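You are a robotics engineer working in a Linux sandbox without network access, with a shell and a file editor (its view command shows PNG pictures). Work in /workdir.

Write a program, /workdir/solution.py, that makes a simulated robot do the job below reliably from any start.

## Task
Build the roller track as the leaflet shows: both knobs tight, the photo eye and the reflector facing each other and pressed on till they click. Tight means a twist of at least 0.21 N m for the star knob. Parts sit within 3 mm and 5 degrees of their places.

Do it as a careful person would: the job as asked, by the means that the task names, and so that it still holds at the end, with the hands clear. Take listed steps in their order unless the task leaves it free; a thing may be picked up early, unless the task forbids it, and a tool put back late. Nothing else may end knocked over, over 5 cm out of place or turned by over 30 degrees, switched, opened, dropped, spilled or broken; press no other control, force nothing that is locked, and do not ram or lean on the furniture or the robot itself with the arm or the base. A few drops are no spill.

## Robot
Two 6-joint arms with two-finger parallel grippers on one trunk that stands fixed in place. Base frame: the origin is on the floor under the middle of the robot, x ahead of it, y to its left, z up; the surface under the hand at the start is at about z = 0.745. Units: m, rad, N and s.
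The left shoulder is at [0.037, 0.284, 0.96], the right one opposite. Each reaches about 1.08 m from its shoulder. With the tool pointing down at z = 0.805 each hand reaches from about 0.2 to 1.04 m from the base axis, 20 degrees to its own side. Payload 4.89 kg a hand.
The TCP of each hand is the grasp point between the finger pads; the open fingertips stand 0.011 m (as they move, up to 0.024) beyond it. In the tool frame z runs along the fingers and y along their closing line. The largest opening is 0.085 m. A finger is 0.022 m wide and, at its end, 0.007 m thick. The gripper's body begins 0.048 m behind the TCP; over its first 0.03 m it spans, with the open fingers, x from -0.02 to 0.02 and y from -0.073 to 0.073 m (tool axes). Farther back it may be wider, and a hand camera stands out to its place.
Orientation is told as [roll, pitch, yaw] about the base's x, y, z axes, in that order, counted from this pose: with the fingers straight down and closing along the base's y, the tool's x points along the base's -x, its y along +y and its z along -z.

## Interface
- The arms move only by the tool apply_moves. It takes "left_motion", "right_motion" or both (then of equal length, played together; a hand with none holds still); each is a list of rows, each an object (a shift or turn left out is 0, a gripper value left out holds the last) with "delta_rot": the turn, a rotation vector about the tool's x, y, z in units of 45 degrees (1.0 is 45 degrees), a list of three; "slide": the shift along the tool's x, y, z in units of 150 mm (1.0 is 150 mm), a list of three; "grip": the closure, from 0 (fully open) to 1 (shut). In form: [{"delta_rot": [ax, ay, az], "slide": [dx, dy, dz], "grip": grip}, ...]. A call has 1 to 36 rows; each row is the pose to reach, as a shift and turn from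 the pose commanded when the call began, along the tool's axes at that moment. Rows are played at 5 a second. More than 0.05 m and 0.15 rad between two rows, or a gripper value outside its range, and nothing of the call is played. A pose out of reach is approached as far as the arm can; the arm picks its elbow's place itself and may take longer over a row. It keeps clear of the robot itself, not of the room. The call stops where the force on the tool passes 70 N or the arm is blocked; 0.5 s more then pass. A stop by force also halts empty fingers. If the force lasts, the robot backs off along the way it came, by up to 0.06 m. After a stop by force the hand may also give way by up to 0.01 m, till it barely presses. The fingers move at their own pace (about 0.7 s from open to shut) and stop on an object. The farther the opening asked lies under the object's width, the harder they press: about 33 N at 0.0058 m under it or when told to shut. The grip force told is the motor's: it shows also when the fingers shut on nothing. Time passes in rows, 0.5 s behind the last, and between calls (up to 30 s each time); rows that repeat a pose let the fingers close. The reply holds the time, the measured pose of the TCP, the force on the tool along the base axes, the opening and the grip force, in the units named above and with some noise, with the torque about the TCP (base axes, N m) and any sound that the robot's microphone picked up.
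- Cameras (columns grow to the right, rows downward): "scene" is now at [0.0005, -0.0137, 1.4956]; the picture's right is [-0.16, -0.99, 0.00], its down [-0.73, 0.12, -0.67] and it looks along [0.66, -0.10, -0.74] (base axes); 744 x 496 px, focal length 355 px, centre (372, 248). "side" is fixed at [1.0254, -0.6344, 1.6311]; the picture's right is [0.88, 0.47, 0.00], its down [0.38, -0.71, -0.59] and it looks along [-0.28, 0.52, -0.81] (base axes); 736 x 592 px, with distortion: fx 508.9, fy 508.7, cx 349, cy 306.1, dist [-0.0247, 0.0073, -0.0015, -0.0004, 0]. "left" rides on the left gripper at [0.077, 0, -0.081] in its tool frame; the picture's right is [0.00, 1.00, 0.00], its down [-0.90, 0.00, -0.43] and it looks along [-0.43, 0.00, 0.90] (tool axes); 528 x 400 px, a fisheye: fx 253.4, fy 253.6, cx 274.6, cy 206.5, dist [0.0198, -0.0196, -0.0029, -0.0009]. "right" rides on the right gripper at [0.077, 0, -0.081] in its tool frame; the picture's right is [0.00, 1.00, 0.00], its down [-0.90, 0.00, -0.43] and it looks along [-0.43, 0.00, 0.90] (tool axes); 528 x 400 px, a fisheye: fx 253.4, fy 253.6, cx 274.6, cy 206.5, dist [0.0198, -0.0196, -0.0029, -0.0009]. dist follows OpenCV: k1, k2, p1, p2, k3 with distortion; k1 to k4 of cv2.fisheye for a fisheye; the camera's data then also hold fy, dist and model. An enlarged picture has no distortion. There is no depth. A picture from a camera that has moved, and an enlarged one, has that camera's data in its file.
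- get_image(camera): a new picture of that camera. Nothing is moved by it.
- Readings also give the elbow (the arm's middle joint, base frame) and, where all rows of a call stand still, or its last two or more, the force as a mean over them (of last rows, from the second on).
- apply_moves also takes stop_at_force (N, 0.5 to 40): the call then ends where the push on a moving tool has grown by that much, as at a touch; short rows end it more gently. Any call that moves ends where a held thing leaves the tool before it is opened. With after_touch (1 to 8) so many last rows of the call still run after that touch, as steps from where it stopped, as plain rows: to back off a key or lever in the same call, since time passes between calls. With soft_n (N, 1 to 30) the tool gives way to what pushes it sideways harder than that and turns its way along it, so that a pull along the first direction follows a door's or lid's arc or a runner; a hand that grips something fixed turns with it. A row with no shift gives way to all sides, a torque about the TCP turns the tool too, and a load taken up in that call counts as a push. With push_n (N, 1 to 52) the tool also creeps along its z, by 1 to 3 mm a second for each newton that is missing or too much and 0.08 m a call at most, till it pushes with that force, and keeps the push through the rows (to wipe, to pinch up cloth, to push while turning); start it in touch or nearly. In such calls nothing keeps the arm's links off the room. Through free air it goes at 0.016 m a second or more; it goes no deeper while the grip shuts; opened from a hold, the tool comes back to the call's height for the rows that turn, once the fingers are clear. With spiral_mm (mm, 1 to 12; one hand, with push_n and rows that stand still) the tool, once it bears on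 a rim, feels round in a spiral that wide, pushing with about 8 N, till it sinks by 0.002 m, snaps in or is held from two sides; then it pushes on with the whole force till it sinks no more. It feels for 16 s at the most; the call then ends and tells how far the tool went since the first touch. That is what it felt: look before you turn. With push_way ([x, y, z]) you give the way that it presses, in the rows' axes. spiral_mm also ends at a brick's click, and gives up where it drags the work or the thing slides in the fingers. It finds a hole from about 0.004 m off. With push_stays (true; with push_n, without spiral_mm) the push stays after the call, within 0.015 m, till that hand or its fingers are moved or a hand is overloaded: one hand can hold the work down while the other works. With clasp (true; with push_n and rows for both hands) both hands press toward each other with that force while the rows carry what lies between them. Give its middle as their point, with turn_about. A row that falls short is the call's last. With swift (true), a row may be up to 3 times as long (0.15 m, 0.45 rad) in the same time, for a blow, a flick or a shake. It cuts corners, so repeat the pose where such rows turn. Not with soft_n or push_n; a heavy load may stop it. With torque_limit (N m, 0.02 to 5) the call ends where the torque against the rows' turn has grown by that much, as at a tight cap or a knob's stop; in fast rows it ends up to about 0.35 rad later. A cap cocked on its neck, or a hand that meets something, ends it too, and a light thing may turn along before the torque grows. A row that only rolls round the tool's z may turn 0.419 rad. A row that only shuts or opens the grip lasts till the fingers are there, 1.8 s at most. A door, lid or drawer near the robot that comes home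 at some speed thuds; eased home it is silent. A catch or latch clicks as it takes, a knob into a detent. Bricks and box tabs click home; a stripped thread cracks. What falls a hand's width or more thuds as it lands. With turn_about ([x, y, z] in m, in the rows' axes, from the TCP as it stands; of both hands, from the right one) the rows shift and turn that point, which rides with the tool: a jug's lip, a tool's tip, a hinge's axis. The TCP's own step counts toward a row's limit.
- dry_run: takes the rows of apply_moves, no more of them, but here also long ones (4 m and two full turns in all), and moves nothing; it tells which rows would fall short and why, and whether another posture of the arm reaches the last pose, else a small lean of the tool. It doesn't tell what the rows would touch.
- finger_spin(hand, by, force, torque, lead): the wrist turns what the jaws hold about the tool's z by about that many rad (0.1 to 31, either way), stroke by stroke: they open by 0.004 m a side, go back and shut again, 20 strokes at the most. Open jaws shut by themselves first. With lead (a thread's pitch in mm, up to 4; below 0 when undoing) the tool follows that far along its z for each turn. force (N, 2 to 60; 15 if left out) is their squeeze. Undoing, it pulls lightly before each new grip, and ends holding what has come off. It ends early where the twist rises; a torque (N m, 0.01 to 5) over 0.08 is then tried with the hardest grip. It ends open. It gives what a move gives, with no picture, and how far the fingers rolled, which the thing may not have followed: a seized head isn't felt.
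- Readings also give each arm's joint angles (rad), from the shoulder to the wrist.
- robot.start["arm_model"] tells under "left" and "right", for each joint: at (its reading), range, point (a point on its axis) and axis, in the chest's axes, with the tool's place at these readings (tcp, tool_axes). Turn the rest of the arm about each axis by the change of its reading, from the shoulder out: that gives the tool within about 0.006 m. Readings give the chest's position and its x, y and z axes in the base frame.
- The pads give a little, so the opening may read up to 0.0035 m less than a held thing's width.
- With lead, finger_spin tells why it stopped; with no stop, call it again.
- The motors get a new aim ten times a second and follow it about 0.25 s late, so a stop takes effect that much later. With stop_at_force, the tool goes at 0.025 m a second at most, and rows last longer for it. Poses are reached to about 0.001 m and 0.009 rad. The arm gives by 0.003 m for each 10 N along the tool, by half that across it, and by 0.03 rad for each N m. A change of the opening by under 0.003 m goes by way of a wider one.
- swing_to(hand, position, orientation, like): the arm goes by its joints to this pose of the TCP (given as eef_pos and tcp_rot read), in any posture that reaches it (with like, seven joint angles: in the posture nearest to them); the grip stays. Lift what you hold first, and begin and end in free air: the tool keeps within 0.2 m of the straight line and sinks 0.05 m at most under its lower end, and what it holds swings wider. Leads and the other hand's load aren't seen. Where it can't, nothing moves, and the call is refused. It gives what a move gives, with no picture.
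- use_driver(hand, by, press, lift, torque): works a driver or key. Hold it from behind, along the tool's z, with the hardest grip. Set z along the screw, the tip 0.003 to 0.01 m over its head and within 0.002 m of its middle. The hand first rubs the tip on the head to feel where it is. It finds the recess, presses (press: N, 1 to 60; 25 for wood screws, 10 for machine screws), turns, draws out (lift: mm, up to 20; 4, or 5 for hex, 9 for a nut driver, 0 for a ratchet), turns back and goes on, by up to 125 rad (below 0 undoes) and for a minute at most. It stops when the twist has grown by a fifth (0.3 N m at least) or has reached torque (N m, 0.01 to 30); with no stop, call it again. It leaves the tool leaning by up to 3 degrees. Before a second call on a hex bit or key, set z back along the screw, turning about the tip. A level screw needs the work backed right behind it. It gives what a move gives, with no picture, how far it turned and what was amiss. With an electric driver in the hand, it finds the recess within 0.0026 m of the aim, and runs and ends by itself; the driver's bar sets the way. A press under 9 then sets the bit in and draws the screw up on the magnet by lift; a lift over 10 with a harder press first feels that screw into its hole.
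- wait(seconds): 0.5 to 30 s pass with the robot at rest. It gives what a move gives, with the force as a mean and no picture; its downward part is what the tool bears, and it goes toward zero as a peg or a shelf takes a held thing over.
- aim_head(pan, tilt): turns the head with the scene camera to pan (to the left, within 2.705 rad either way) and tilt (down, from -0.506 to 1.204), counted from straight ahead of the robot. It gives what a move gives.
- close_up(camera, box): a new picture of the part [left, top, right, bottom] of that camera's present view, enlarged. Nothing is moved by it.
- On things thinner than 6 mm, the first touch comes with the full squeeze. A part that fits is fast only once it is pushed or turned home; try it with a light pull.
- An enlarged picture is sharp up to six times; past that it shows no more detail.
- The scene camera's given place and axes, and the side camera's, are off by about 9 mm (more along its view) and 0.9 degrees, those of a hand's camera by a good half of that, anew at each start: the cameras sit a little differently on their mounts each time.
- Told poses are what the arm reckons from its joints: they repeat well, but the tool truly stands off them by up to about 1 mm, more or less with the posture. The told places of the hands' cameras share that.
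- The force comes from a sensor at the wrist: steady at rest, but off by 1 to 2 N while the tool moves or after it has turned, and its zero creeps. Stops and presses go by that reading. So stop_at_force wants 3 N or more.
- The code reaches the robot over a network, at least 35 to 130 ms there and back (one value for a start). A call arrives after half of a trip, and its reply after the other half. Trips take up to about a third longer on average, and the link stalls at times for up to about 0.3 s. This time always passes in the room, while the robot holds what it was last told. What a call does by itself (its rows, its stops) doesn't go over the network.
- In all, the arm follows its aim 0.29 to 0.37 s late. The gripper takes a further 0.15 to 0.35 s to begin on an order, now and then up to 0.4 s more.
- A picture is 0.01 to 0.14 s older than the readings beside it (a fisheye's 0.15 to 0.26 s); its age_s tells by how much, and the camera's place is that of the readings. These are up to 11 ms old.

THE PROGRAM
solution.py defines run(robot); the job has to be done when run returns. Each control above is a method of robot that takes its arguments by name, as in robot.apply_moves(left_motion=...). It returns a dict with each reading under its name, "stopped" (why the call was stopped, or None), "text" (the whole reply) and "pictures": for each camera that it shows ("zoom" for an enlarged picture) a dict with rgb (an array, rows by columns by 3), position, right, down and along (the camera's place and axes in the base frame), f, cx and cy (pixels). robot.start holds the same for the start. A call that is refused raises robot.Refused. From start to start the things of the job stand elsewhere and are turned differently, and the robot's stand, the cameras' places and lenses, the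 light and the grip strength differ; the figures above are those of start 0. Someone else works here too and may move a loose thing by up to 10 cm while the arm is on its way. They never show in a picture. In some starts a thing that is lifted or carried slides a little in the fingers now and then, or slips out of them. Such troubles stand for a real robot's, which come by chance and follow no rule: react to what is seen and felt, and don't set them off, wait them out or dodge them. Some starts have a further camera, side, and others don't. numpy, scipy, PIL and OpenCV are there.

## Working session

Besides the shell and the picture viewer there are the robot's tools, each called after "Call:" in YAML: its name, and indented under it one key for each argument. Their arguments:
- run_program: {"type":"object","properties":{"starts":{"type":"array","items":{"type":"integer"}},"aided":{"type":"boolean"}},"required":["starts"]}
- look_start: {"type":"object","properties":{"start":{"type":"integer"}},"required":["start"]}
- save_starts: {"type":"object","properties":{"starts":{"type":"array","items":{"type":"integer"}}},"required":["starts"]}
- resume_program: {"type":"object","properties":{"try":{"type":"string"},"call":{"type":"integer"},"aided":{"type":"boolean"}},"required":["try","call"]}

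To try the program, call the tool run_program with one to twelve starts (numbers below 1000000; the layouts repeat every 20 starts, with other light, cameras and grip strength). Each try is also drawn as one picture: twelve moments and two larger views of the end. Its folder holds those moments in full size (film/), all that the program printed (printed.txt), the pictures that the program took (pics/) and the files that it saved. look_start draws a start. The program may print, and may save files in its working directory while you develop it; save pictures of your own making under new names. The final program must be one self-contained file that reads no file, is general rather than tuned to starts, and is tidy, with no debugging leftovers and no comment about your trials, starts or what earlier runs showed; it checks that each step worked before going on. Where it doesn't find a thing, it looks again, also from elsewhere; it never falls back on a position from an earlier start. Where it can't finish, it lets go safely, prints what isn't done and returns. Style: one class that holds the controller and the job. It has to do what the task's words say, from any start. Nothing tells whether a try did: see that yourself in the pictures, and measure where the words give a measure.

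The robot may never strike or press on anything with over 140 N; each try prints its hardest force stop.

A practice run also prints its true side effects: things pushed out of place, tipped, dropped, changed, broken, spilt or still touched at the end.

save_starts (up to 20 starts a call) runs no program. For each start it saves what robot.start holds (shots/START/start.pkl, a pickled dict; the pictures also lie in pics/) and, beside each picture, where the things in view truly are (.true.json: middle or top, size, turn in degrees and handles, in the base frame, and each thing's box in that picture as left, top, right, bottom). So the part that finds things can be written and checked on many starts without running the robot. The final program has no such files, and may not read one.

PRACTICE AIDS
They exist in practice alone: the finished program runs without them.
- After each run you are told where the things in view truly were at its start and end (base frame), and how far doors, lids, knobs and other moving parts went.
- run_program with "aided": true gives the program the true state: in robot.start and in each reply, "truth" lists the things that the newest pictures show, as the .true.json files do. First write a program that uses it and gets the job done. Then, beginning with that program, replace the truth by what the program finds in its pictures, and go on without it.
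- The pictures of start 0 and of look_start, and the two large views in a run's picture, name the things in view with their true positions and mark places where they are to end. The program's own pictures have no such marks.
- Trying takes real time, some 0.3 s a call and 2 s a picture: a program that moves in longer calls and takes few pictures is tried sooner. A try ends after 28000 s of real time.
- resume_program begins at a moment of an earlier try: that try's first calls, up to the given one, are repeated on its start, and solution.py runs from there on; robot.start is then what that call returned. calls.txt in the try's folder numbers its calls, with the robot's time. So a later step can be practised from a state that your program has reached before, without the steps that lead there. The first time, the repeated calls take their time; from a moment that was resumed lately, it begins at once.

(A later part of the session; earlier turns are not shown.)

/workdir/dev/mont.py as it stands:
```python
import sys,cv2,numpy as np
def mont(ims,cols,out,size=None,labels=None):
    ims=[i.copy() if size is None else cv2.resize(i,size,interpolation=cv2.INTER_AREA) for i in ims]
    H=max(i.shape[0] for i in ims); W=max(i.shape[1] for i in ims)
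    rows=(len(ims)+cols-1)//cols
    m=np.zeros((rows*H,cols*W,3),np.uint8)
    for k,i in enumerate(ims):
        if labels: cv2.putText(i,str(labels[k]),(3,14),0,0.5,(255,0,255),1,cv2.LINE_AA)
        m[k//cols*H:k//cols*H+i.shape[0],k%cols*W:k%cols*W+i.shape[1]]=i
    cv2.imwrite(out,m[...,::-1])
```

```bash
cd /workdir && cat src/60_job.py
```

```text
    # ------------------------------------------------------------------ planning

    def make_steps(self):
        """What the leaflet shows, in its order: each part's kind and its place on the bed."""
        sides, quarter = (-POST_Y, POST_Y), np.pi / 2
        parts = ([("frame", self.at(0, y, BED_TOP)) for y in sides]
                 + [("roller", self.at(x, 0, BED_TOP + 28, quarter)) for x in NOTCHES[:5]]
                 + [("stop", self.at(NOTCHES[5], 0, BED_TOP, quarter))]
                 + [("rail", self.at(0, y, FRAME_TOP)) for y in sides]
                 + [("knob", self.at(POST_X, y, RAIL_TOP)) for y in sides]
                 + [("eye", self.at(-POST_X, -POST_Y, RAIL_TOP, quarter)),
                    ("reflector", self.at(-POST_X, POST_Y, RAIL_TOP, -quarter))])
        return [Record(kind=kind, place=place, done=False) for kind, place in parts]

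    def grasp(self, width, shift=0, height=0, lean=0):
        """A tool pose from above, with the fingertips at a height and shifted toward the camera's side (mm)."""
        tips = self.at(-shift, 0, height) @ self.pose(turn=(0, lean, 0))
        return tips @ self.at(z=self.fingertip(width * MM) / MM) @ DOWN

    def grasps(self, kind, way, leans):
        """The tool's poses in a standing part's frame for one way of gripping it, and what each costs."""
        (turn, width, middle), (ways, heights, shifts) = way, GRIPS[kind]
        options = list(product((0, 180), enumerate(heights), shifts, leans))
        poses = [self.at(middle, yaw=np.radians(turn + flip)) @ self.grasp(width, shift, height + 11 * abs(np.sin(lean)), lean)
                 for flip, (_, height), shift, lean in options]
        costs = [0.2 * rank + 0.012 * abs(shift - shifts[0]) + abs(lean) + 0.1 * (width - ways[0][1])
                 for _, (rank, _), shift, lean in options]
        return np.array(poses), np.array(costs)

    def hindrance(self, hand, tools, opening, obstacles, floor=TABLE + 1.5 * MM):
        """What it costs to bring a hand down to each pose: more if crowded or failed before, infinite out of reach."""
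        points = self.carry(tools, self.hand_points(opening))
        fine = np.array([self.reaches(hand, tool) and self.reaches(hand, self.raised(tool, 0.09)) for tool in tools])
        fine &= points[..., 2].min(1) > floor
        costs, gaps = np.full(len(tools), np.inf), self.clearance(points[fine], obstacles)
        costs[fine] = np.where(gaps > 0, np.exp(-np.abs(gaps) / 0.003), 1 - gaps / 0.001)
        for failed, tool in self.failures:
            costs += 0.6 * (failed == hand) * np.exp(-np.abs((tools - tool)[:, :3] / (0.3, 0.3, 0.3, 0.01)).max(axis=(1, 2)))
        return costs

    def plan(self, kind, things):
        """The best choice of part, hand, grasp and turn at its place; it leads onward unless the part must move first."""
        place, plans = next(step.place for step in self.steps if step.kind == kind and not step.done), []
        for leans in LEANS:
            for way, hand in product(GRIPS[kind][0], SIDE):
                (grasps, costs), width = self.grasps(kind, way, leans), way[1] * MM
                turns, placing = [None], [np.full(len(grasps), RELAY_COST)]
                for turn in self.turns(kind) if kind != "knob" or leans == LEANS[0] else ():
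                    tools = self.bed @ place @ turn @ grasps
                    facing = tools[:, :3, 0] @ self.bed[:3, 0] * (kind in BARS)
                    hindrance = self.hindrance(hand, tools, width + 4 * MM, self.obstacles(things))
                    placing.append(np.where(hindrance < 1, hindrance / 2, 2 * hindrance) - facing / 4)
                    turns.append(turn)
                for thing, (spare, extra) in product(things, SPARES):
                    tools, opening = self.level(thing.pose) @ grasps, width + spare * MM
                    total = self.hindrance(hand, tools, opening, self.obstacles([thing])) + placing + costs + extra
                    turn, grasp = np.unravel_index(total.argmin(), total.shape)
                    plans.append(Record(thing=thing, hand=hand, grasp=grasps[grasp], width=width, opening=opening,
                                        up=np.array([0, 0, 1]), turn=turns[turn], onward=turn > 0,
                                        cost=total.min() + 0.1 * (hand != self.hand)))
            best = min(plans, key=lambda plan: plan.cost, default=None)
            if best and best.cost < 0.8:
                break
        return best if best and np.isfinite(best.cost) else None

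    def plan_rescue(self, thing):
        """The best way to grip a stray, and which of its sides is up when it is set down; onward if that rights it."""
        shape, lie, plans = self.shapes[thing.kind], self.lie(thing.pose[2, :3]), []
        for quarter, hand, (spare, extra) in product(range(4), SIDE, SPARES):
            box = self.pose(shape.middle) @ lie @ self.at(yaw=quarter * np.pi / 2)
            length, width, height = np.ptp(self.carry(np.linalg.inv(box), shape.corners), axis=0) / MM
            if width > 60:
                continue
            shifts = (0, -12, 12, -24, 24, -40, 40)[:1 + 2 * int(min(length / 45, 3))]
            ways = [(shift, lean, self.grasp(0, lean=lean)[2, :3]) for shift in shifts for lean in (0, -0.44, 0.44)]
            if length > 60:
                ways.append((shifts[-1], 0, np.array([0, SIDE[hand], 0])))
            else:
                ways += [(0, lean, self.grasp(0, lean=after)[2, :3]) for lean, after in (TIPPING, TIPPING[::-1])]
            options = [Record(thing=thing, hand=hand, width=width * MM, opening=(width + spare) * MM, shift=shift,
                              grasp=box @ self.grasp(width, shift, tips, lean), up=up, handed=bool(up[1]),
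                              cost=extra + 0.012 * abs(shift) + 0.04 * (tips + 8))
                       for shift, lean, up in ways for tips in (-8, -4, 0, 4) + (12,) * int(height > 40)]
            tools = thing.pose @ np.array([option.grasp for option in options])
            costs = self.hindrance(hand, tools, (width + spare) * MM, self.obstacles([thing]))
            for option, tool, cost in zip(options, tools, costs):
                option.up = (option.grasp[:3, :3] @ option.up).round()
                gain = self.askew(thing.kind, lie[:3, 2]) - self.askew(thing.kind, option.up)
                option.onward = gain > 1
                option.cost += cost + 0.3 * np.arccos(-tool[2, 2].clip(-1, 1)) - gain + 0.1 * (hand != self.hand)
                plans += [option] if np.isfinite(cost) and (option.onward or option.up @ lie[:3, 2] > 0.5) else []
        return min(plans, key=lambda plan: plan.cost, default=None)

    def free_spot(self):
        """A pose on the table to set the held part down in: clear of everything, and good to fetch it from."""
        kind, grasp, shape = self.held.kind, np.linalg.inv(self.held.pose), self.shapes[self.held.kind]
        lie, stray = self.lie(self.held.up).T, self.askew(kind, self.held.up) > 1
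        height = TABLE - self.carry(lie, shape.corners)[:, 2].min()
        spots = np.array([self.pose((x, y, height), (0, 0, yaw)) for x, y, yaw in product(
            np.arange(0.3, 0.85, 0.03), np.arange(-0.48, 0.49, 0.03), np.arange(8) * np.pi / 4)]) @ lie
        points = self.carry(spots, shape.edges[::12, 0])
        room = self.clearance(points, self.obstacles(), 0.05) * self.on_table(points).all(1)
        ranks = np.hypot(spots[:, 0, 3] - 0.5, spots[:, 1, 3]) - 20 * room
        spots = spots[np.argsort(ranks)[:np.clip(np.count_nonzero(room > 0.012), 1, 1500)]]
        spots = spots[self.hindrance(self.hand, spots @ grasp, self.held.width + 0.01, self.obstacles(), TABLE - 0.01) < 0.1]
        if not len(spots):
            raise RuntimeError("there is no free spot")
        for spot in spots[:60:5]:
            thing = Record(kind=kind, pose=spot)
            plan = self.plan_rescue(thing) if stray else self.plan(kind, [thing])
            if plan and plan.onward:
                return spot
        return spots[0]

    # ------------------------------------------------------------------ handling a part

    def approach(self, kind):
        """Goes over the best part of a kind and looks closely at it; returns the plan for it."""
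        for _ in range(3):
            plan = self.plan(kind, [thing for thing in self.loose if thing.kind == kind])
            if not plan:
                raise RuntimeError(f"no {kind} is found within reach")
            thing, expected = plan.thing, plan.thing.pose
            self.use(plan.hand)
            self.attempt = plan.hand, self.level(expected) @ plan.grasp
            self.travel(self.attempt[1] @ self.at(z=-140 if kind in BARS else -80), plan.opening)
            fit = self.identify([self.look(FAR_BOX if kind in BARS else CLOSE_BOX)], kind, expected, 9, self.obstacles([thing]))
            thing.sure = False
            if not fit or fit.edge < 0.45 or fit.colour < 0.3:
                raise RuntimeError(f"the {kind} is not where it was seen")
            thing.pose, thing.sure = fit.pose, True
            if self.apart(expected, fit.pose)[1] < 0.5:
                break
        return plan

    def take(self, plan, tool, near=False):
        """Comes down to a tool pose round a part, and shuts the fingers on it."""
        thing, self.attempt = plan.thing, (plan.hand, tool)
        self.use(plan.hand)
        if not near:
            self.travel(self.raised(tool, 0.08), plan.opening)
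        self.move(self.raised(tool, 0.035))
        thing.sure = False
        if not self.feel(tool, 8, 4 * MM):
            raise RuntimeError("the fingers met something")
        self.grip(0)
        width = self.reading[self.hand + "_opening"]
        if abs(width - plan.width) > (6 if thing.stray else 3) * MM:
            raise RuntimeError(f"the {thing.kind} is not between the fingers")
        pose = np.linalg.inv(self.tool(self.hand)) @ thing.pose
        pose[1, 3] = np.linalg.inv(plan.grasp)[1, 3]
        self.loose = [other for other in self.loose if other is not thing]
        self.holds[self.hand] = Record(kind=thing.kind, width=width, pose=pose, up=thing.pose[2, :3])

    def lift(self, height):
        """Draws the held part up by so many mm; lets go of it if it is caught."""
        goal = self.raised(self.aim[self.hand], height * MM)
        if not any(self.feel(goal, 10, 4 * MM) for _ in range(2)) and self.reading["stopped"]:
            self.release()
            raise RuntimeError("it is caught")

    def release(self):
        """Opens the fingers a little and draws the hand back."""
        self.holds[self.hand] = None
        self.grip(min(0.085, self.reading[self.hand + "_opening"] + 8 * MM))
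        self.move(self.aim[self.hand] @ self.at(z=-70))

    def set_down(self):
        kind, spot = self.held.kind, self.free_spot()
        goal = spot @ np.linalg.inv(self.held.pose)
        self.travel(self.raised(goal, 0.045))
        if self.feel(self.raised(goal, 0.012), 8, 3 * MM):
            self.feel(self.raised(goal, -6 * MM), 4, 1.5 * MM)
        self.release()
        return Record(kind=kind, pose=spot, stray=False, sure=False)

    def hand_over(self, shift):
        """Rolls the held part a quarter turn about its length, and takes it from above with the other hand."""
        giver, side, shape = self.hand, SIDE[self.hand], self.shapes[self.held.kind]
        self.travel(self.down(*MEETING, -side * (np.pi / 2 + MEETING_YAW)) @ self.pose(turn=(-side * np.pi / 2, 0, 0)))
        thing = Record(kind=self.held.kind, pose=self.tool(giver) @ self.held.pose, stray=True)
        width = np.ptp(self.carry(self.held.pose, shape.corners)[:, 2])
        tool = (self.pose(self.carry(thing.pose, shape.middle)[0], (0, 0, side * (np.pi / 2 - MEETING_YAW)))
                @ self.grasp(width / MM, shift, -3))
        taker = self.hand = next(hand for hand in SIDE if hand != giver)
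        self.take(Record(thing=thing, hand=taker, grasp=np.linalg.inv(thing.pose) @ tool, width=width,
                         opening=min(0.085, width + 0.024)), tool)
        self.hand = giver
        self.release()
        self.move(self.aim[giver] @ self.at(z=-80))
        self.use(taker)

    def rescue(self, thing):
        """Takes a stray to a free spot on the table, a quarter turn nearer to standing if that can be done."""
        plan = self.plan_rescue(thing)
        if not plan:
            raise RuntimeError(f"the {thing.kind} cannot be gripped where it lies")
        self.take(plan, thing.pose @ plan.grasp)
        self.lift(np.clip((TABLE - self.carry(thing.pose, self.shapes[thing.kind].corners)[:, 2].min()) / MM + 90, 20, 75))
        if plan.handed:
            self.hand_over(plan.shift)
        self.held.up = plan.up
        self.examine(thing.kind, self.carry(self.set_down().pose, self.shapes[thing.kind].middle)[0])

    # ------------------------------------------------------------------ fitting a part

    def look_at_held(self, view):
        """Finds how the held part sits in the fingers: as it was gripped, unless the picture shows that it slid."""
        shape, guess = self.shapes[self.held.kind], view.tool @ self.held.pose
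        kept = self.fit([view], shape, guess, (1.5, 1, 0.02, 0.02, 0.02, 0.3 + 0.5 * (self.held.kind in BARS)), (), view.tool)
        slid = self.fit([view], shape, guess, (2, 1.5, 10, 1, 10, 1), (), view.tool)
        fit = slid if not kept or (slid and slid.merit > kept.merit + 0.15) else kept
        if not fit or fit.edge < 0.4:
            raise RuntimeError(f"the {self.held.kind} sits askew in the fingers")
        self.held.pose = np.linalg.inv(view.tool) @ fit.pose
        return fit.pose

    def look_at_bed(self, view, blockers):
        fit = self.fit([view], self.track(), self.resting(self.bed), (4, 4, 1, 0.2, 0.2, 1.5), blockers)
        if not fit or fit.edge < 0.3:
            raise RuntimeError("the bed is not where it was seen")
        self.bed = fit.pose

    def insert(self, place):
        """Lines the held part up with its place and lowers it; returns the mm that it stays above."""
        kind = self.held.kind
        vantage, entry, _ = SEATS[kind]
        over = self.at(y=-place[1, 3] / MM if kind in BARS else 0, z=vantage) @ place
        self.attempt = self.hand, self.bed @ place @ np.linalg.inv(self.held.pose)
        self.travel(self.bed @ over @ np.linalg.inv(self.held.pose))
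        view = self.look(LONG_BOX if kind in BARS else NEAR_BOX)
        self.look_at_bed(view, [(self.shapes[kind].solids, self.look_at_held(view))])
        goal = self.bed @ place @ np.linalg.inv(self.held.pose)
        self.move(self.raised(goal, (entry + 8) * MM))
        self.feel(self.raised(goal, (entry + 2) * MM), 6, 2 * MM)
        return self.lower(self.bed @ place)

    def lower(self, seat):
        """Lowers the held part gently to a pose, feeling for its way where it catches; returns the mm left."""
        bar, guided = self.held.kind in BARS, SEATS[self.held.kind][2]
        grasp, aim, caught = np.linalg.inv(self.held.pose), seat, np.inf
        while True:
            self.feel(self.raised(aim @ grasp, -3 * MM), 4 if bar else 5, (2 if bar else 1.5) * MM)
            left = (self.tool(self.hand) - aim @ grasp)[2, 3] / MM
            if left < caught - 3:
                seat, caught, tries = aim, left, 0
            if left < 3 or (left < guided and tries >= 3 * bar) or tries == len(NUDGES):
                return left
            x, y, yaw = NUDGES[tries]
            aim, tries = seat @ self.at(x, y, 0, yaw), tries + 1
            self.play([self.raised(aim @ grasp, (left + 1) * MM)] * 2)

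    def tighten(self, left):
        """Runs the knob down its stud till the twist rises."""
        self.holds[self.hand], seat = None, self.tool(self.hand)[2, 3] - left * MM
        for _ in range(5):
            self.reading = self.robot.finger_spin(hand=self.hand, by=25, force=15, torque=KNOB_TWIST, lead=1.0)
            self.aim[self.hand] = self.tool(self.hand)
            if "twist" in (self.reading["stopped"] or ""):
                return self.aim[self.hand][2, 3] < seat + 3.5 * MM
        return False

    def press_on(self, left):
        """Presses the held part down its post till it clicks, or till it is plain that it has clicked before."""
        seat = self.tool(self.hand)[2, 3] - left * MM
        goal = self.raised(self.aim[self.hand], -(left + 8) * MM)
        for force in (8, 12, 16, 20):
            if not self.clicks:
                self.feel(goal, force, MM)
        return self.clicks > 0 or (self.reading["stopped"] and self.tool(self.hand)[2, 3] < seat + 1.5 * MM)

    def sits(self, step, pose, height):
        """The pose of a step's place if a part stands right over it, by less than a height (mm); else None."""
        length, tall = LOOKS[step.kind][1] * (step.kind != "knob"), LOOKS[step.kind][3] * (step.kind != "roller")
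        marks = np.array([(-length / 2, 0, 0), (length / 2, 0, 0), (0, 0, tall)]) * MM
        for turn in self.turns(step.kind):
            seat = self.bed @ step.place @ turn
            x, y, z = (self.carry(pose, marks) - self.carry(seat, marks)).T / MM
            if np.hypot(x, y).max() < 4.5 and -4 < z.min() and z.max() < height:
                return seat
        return None

    def check(self, step):
        """Makes sure from above that a part sits in its place."""
        view, shape = self.look(FAR_BOX), self.shapes[step.kind]
        self.look_at_bed(view, [(shape.solids, self.bed @ step.place)])
        goal = self.bed @ step.place
        fit = self.fit([view], shape, goal, (4, 4, 5 if step.kind in BARS else 0.3, 1, 2, 3), self.obstacles(), goal)
        if not fit or fit.edge < 0.45 or self.sits(step, fit.pose, 3.5) is None:
            raise RuntimeError(f"the {step.kind} does not sit in its place")

    # ------------------------------------------------------------------ the job

    def fasten(self, step, left):
        """Finishes a part that the track guides, lets go of it and checks it."""
        fast = {"knob": self.tighten, "eye": self.press_on, "reflector": self.press_on}.get(step.kind, lambda left: True)(left)
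        self.release()
        if not fast:
            raise RuntimeError(f"the {step.kind} does not get fast")
        self.check(step)
        step.done = True

    def resume(self, step, thing, seat):
        """Grips a part again that stands over its place already, and takes it home from there."""
        plan = self.plan(step.kind, [thing])
        if not plan:
            raise RuntimeError(f"the {step.kind} is out of reach")
        self.take(plan, self.level(thing.pose) @ plan.grasp)
        seat = self.level(thing.pose) if step.kind == "knob" else seat
        seat[:3, 3] = *thing.pose[:2, 3], (self.bed @ step.place)[2, 3]
        self.play([self.raised(seat @ np.linalg.inv(self.held.pose), thing.pose[2, 3] - seat[2, 3])] * 2)
        self.fasten(step, self.lower(seat))

    def build(self, step):
        """Takes one part to its place, or to a spot from where a hand can do that."""
        plan, (vantage, _, guided) = self.approach(step.kind), SEATS[step.kind]
        self.take(plan, self.level(plan.thing.pose) @ plan.grasp, near=True)
        self.lift(30)
        if not plan.onward:
            self.loose.append(self.set_down())
            return
        for _ in range(2):
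            left = self.insert(step.place @ plan.turn)
            if left < guided:
                return self.fasten(step, left)
            self.lift(vantage - left)
        raise RuntimeError(f"the {step.kind} does not go into its place")

    def advance(self, step):
        """Does the next thing toward a step; strays come first."""
        strays, self.clicks = [thing for thing in self.loose if thing.stray], 0
        for thing in strays:
            seat = self.sits(step, thing.pose, SEATS[step.kind][2] + 1)
            if thing.kind == step.kind and seat is not None:
                return self.resume(step, thing, seat)
        return self.rescue(strays[0]) if strays else self.build(step)

    def recover(self):
        """Frees the hands after a trouble."""
        if self.hand and not self.held:
            self.release()
        for hand in SIDE:
            if self.holds[hand]:
                self.use(hand)
                self.set_down()

    def run(self):
        troubles, stale = 0, True
        for _ in range(120):
            step = next((step for step in self.steps if not step.done), None)
            if not step or troubles > 7:
                break
            try:
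                if stale:
                    self.recover()
                    for hand in SIDE if not self.surveys else ():
                        self.use(hand)
                    self.survey()
                stale = False
                self.advance(step)
                troubles *= not step.done
            except (RuntimeError, self.robot.Refused) as trouble:
                print(f"{step.kind}: {trouble}")
                troubles, stale = troubles + 1, True
                self.failures += [self.attempt] if self.attempt else []
            self.attempt = None
        undone = [step.kind for step in self.steps if not step.done]
        try:
            if undone:
                print("Not done:", ", ".join(undone))
                self.recover()
            self.park()
        except (RuntimeError, self.robot.Refused) as trouble:
            print(f"The hands are not put away: {trouble}")


def run(robot):
    RollerTrack(robot).run()
```

```bash
cd /workdir && cat dev/trace.py dev/off.py dev/build.py
```

```text
# ---------------------------------------------------------------- dev wrapper (not in the final file)
import pickle as _pk, time as _tm, re as _re, traceback as _tb
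_OUT = None
def _say(*a):
    print(*a, file=_OUT, flush=True)
def _f(v, n=1): return '(' + ' '.join('%.*f' % (n, x) for x in np.ravel(v)) + ')'
def _p6(T): return _f(T[:3, 3] * 1000) + _f(np.degrees(Rotation.from_matrix(T[:3, :3]).as_rotvec()), 2)
class _Proxy:
    def __init__(s, robot):
        s.r = robot; s.start = robot.start; s.Refused = robot.Refused; s.log = []; s.t = None; s.truth = robot.start.get('truth')
    def __getattr__(s, name):
        def call(**kw):
            try: r = getattr(s.r, name)(**kw)
            except s.Refused as e:
                s.log.append((name, kw, str(e))); _say('#%d REFUSED' % len(s.log), name, e); raise
            q = dict(r); q['pictures'] = {k: {a: b for a, b in p.items() if a != 'rgb'} for k, p in (r.get('pictures') or {}).items()}
            s.log.append((name, kw, q))
            if r.get('truth'): s.truth = r['truth']
            h = s.t.hand
            if h and h + '_eef_pos' in r:
                opts = {k: v for k, v in kw.items() if 'motion' not in k and k != 'hand'}
                extra = [l for l in r['text'].split('\n') if not _re.match(r'(left|right)[_ ]|chest|head|time_s', l)]
                p = np.array(r[h + '_eef_pos']) * 1000 - (0, 0, 745)
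                _say('  #%d' % len(s.log), h[0], '' if name == 'apply_moves' else name, opts or '', _f(p), 'F' + _f(r[h + '_force']), 'T' + _f(r[h + '_wrist_torque'], 2),
                     'o%.1f g%.0f' % (r[h + '_opening'] * 1000, r[h + '_grip_force']), ' | '.join(extra).replace("the force on the tool changed by as much as was asked; the commanded pose now lies on the row's line, as far along as the tool got", 'FORCE')[:400])
            return r
        return call
class _Dev(RollerTrack):
    shots = []
    quiet = False
    def find(s, *a, **k):
        s.quiet = True
        try: return super().find(*a, **k)
        finally: s.quiet = False
    def plan(s, kind, *a):
        p = super().plan(kind, *a)
        if p: _say('plan', kind, p.hand, _p6(p.thing.pose), _p6(p.grasp), 'o%.0f c%.2f' % (p.opening * 1000, p.cost), 'RELAY' if p.turn is None else '')
        return p
    def fit(s, view, shape, guess, spread, *a, **k):
        r = RollerTrack.fit(s, view, shape, guess, spread, *a, **k)
        name = ([n for n, v in s.shapes.items() if v is shape] + ['track'])[0]
        if s.quiet: return r
        if r is None: _say('    fit', name, None)
        else:
            _say('    fit', name, 'd' + _p6(np.linalg.inv(guess) @ r.pose), 'e%.2f c%.2f m%.2f n%d' % (r.edge, r.colour, r.merit, len(r.seen.points)))
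            s.shots.append((len(s.robot.log), name, s.project(view, s.carry(r.pose, r.seen.points)).astype(np.float32), r.edge, r.colour))
        return r
def _traced(name):
    def method(s, *a, **k):
        _say('>', name, *[x if isinstance(x, (str, int, float)) else getattr(x, 'kind', '') for x in a], 't=%.0f' % s.reading['time_s'])
        try:
            r = getattr(super(_Dev, s), name)(*a, **k)
            if name == 'insert': _say('< LEFT', s.held.kind, '%.1f' % r)
            if name == 'survey':
                _say('< bed', _p6(s.bed), [_p6(np.linalg.inv(s.told_mount) @ s.mount[h]) for h in SIDE])
                for t in s.loose: _say('<   ', t.kind, _p6(t.pose))
            return r
        except Exception as e:
            _say('!', name, repr(e)); raise
    return method
for _n in ('survey', 'calibrate', 'pick', 'insert', 'set_down', 'tighten', 'press_on', 'check', 'inspect', 'stand_up', 'hand_over', 'recover', 'build'):
    if hasattr(RollerTrack, _n): setattr(_Dev, _n, _traced(_n))
_MAIN = _Dev
#EXTRA#
def run(robot):
    global _OUT
    _OUT = open('dev.txt', 'w'); p = _Proxy(robot); t = _MAIN(p); p.t = t; t0 = _tm.time(); c0 = _tm.process_time()
    try: t.run()
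    except Exception:
        _say(_tb.format_exc()); print('CRASH', _tb.format_exc()[-300:])
    _say('real %.0f s cpu %.0f s calls %d' % (_tm.time() - t0, _tm.process_time() - c0, len(p.log)))
    st = dict(robot.start); st['pictures'] = {}
    _pk.dump((st, p.log, t.shots), open('log.pkl', 'wb'))
"""offline helpers"""
import sys,glob,pickle,time,os
sys.path.insert(0,'/workdir/dev')
import numpy as np, cv2
from mont import mont
np.set_printoptions(suppress=True,precision=2,linewidth=200)
src=''.join(open(f).read() for f in sorted(glob.glob('/workdir/src/*.py')))
exec(compile(src,'/tmp/all.py','exec')); open('/tmp/all.py','w').write(src)
_shapes=None
def blank():
    global _shapes
    class R: start={h+k:v for h in SIDE for k,v in (('_eef_pos',[.5,.2*SIDE[h],1.1]),('_tcp_rot',[0,0,0]),('_opening',.085))}
    keep=RollerTrack.make_shapes
    if _shapes: RollerTrack.make_shapes=lambda s:_shapes
    t=RollerTrack(R); RollerTrack.make_shapes=keep; _shapes=t.shapes
    return t
def mk(t,l):
    t.reading=l[4]; v=t.make_view(l[1],l[3]['pictures']['zoom']); v.tag=l[0]; return v
def draw(t,v,fits,crop=None,size=400,fingers=False):
    im=v.tone.clip(0,255).astype(np.uint8)
    P=[t.project(v,t.carry(f.pose,q.points)) for f in fits if f for q in f.sights if q.view is v]
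    lo,hi=np.zeros(2),v.size.astype(float)
    if crop and P:
        A=np.vstack(P); c=(A.min(0)+A.max(0))/2; r=(A.max(0)-A.min(0)).max()/2*crop; lo,hi=c-r,c+r
    k=size/(hi-lo).max(); im=cv2.warpAffine(im,np.array([[k,0,-lo[0]*k],[0,k,-lo[1]*k]]),(size,size),flags=cv2.INTER_CUBIC)
    for p in P:
        for u in (p-lo)*k: cv2.circle(im,(int(u[0]*16),int(u[1]*16)),8,(255,0,0),-1,cv2.LINE_AA,4)
    if fingers:
        for s in v.fingers[:1]+v.fingers[3:]:
            h=cv2.convexHull(((t.project(v,t.carry(v.tool,s.corners))-lo)*k).clip(-5000,5000).astype(np.int32)); cv2.polylines(im,[h],True,(255,255,0),1)
    return im
KIND={'track bed':'bed','side frame':'frame','guide rail':'rail','conveyor roller':'roller','end stop':'stop','star knob':'knob','photo eye':'eye','reflector':'reflector','roller cradle':'cradle'}
def truepose(t,th):
    k=KIND[th['name']]; yaw=np.radians(th['yaw']); c=np.array(th['centre'])
    if k in('roller','stop','eye'): yaw+=np.pi/2
    if k=='reflector': yaw-=np.pi/2
    T=t.pose([c[0],c[1],c[2] if k=='roller' else TABLE],(0,0,yaw))
    if k=='eye': T=T@t.at(-2.5)
    if k=='reflector': T=T@t.at(-1.5)
    return T
from shots import load
class Replay:
    """views of a dev run, by call number"""
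    def __init__(s,run):
        s.dir=glob.glob('/workdir/runs/'+run+'*')[0]; s.start,s.log,s.shots,s.pic=load(s.dir)
    def reading(s,c):
        for l in s.log[:c][::-1]:
            if isinstance(l[2],dict) and 'left_eef_pos' in l[2]: return l[2]
        return s.start
    def view(s,t,c):
        t.reading=s.reading(c); p=dict(s.log[c-1][2]['pictures']['zoom']); p['rgb']=cv2.imread(s.pic[c])[...,::-1]
        return t.make_view(s.log[c-1][1]['camera'],p)
def f(v,n=1): return '(' + ' '.join('%.*f' % (n, x) for x in np.ravel(v)) + ')'
def p6(T): return f(T[:3, 3] * 1000) + f(np.degrees(Rotation.from_matrix(T[:3, :3]).as_rotvec()), 2)
def recal(t,hand,views):
    it=iter(views); t.hand=hand; t.travel=lambda *a,**k:None; t.look=lambda b:next(it); t.calibrate(); del t.travel,t.look
"""build.py final | dev [extra.py ...]"""
import sys,glob
src=''.join(open(f).read() for f in sorted(glob.glob('/workdir/src/*.py')))
if sys.argv[1]!='final':
    src+=open('/workdir/dev/trace.py').read().replace('#EXTRA#',''.join(open('/workdir/dev/'+f).read() for f in sys.argv[2:]))
compile(src,'solution.py','exec'); open('/workdir/solution.py','w').write(src); print(len(src.split('\n')),'lines')
```

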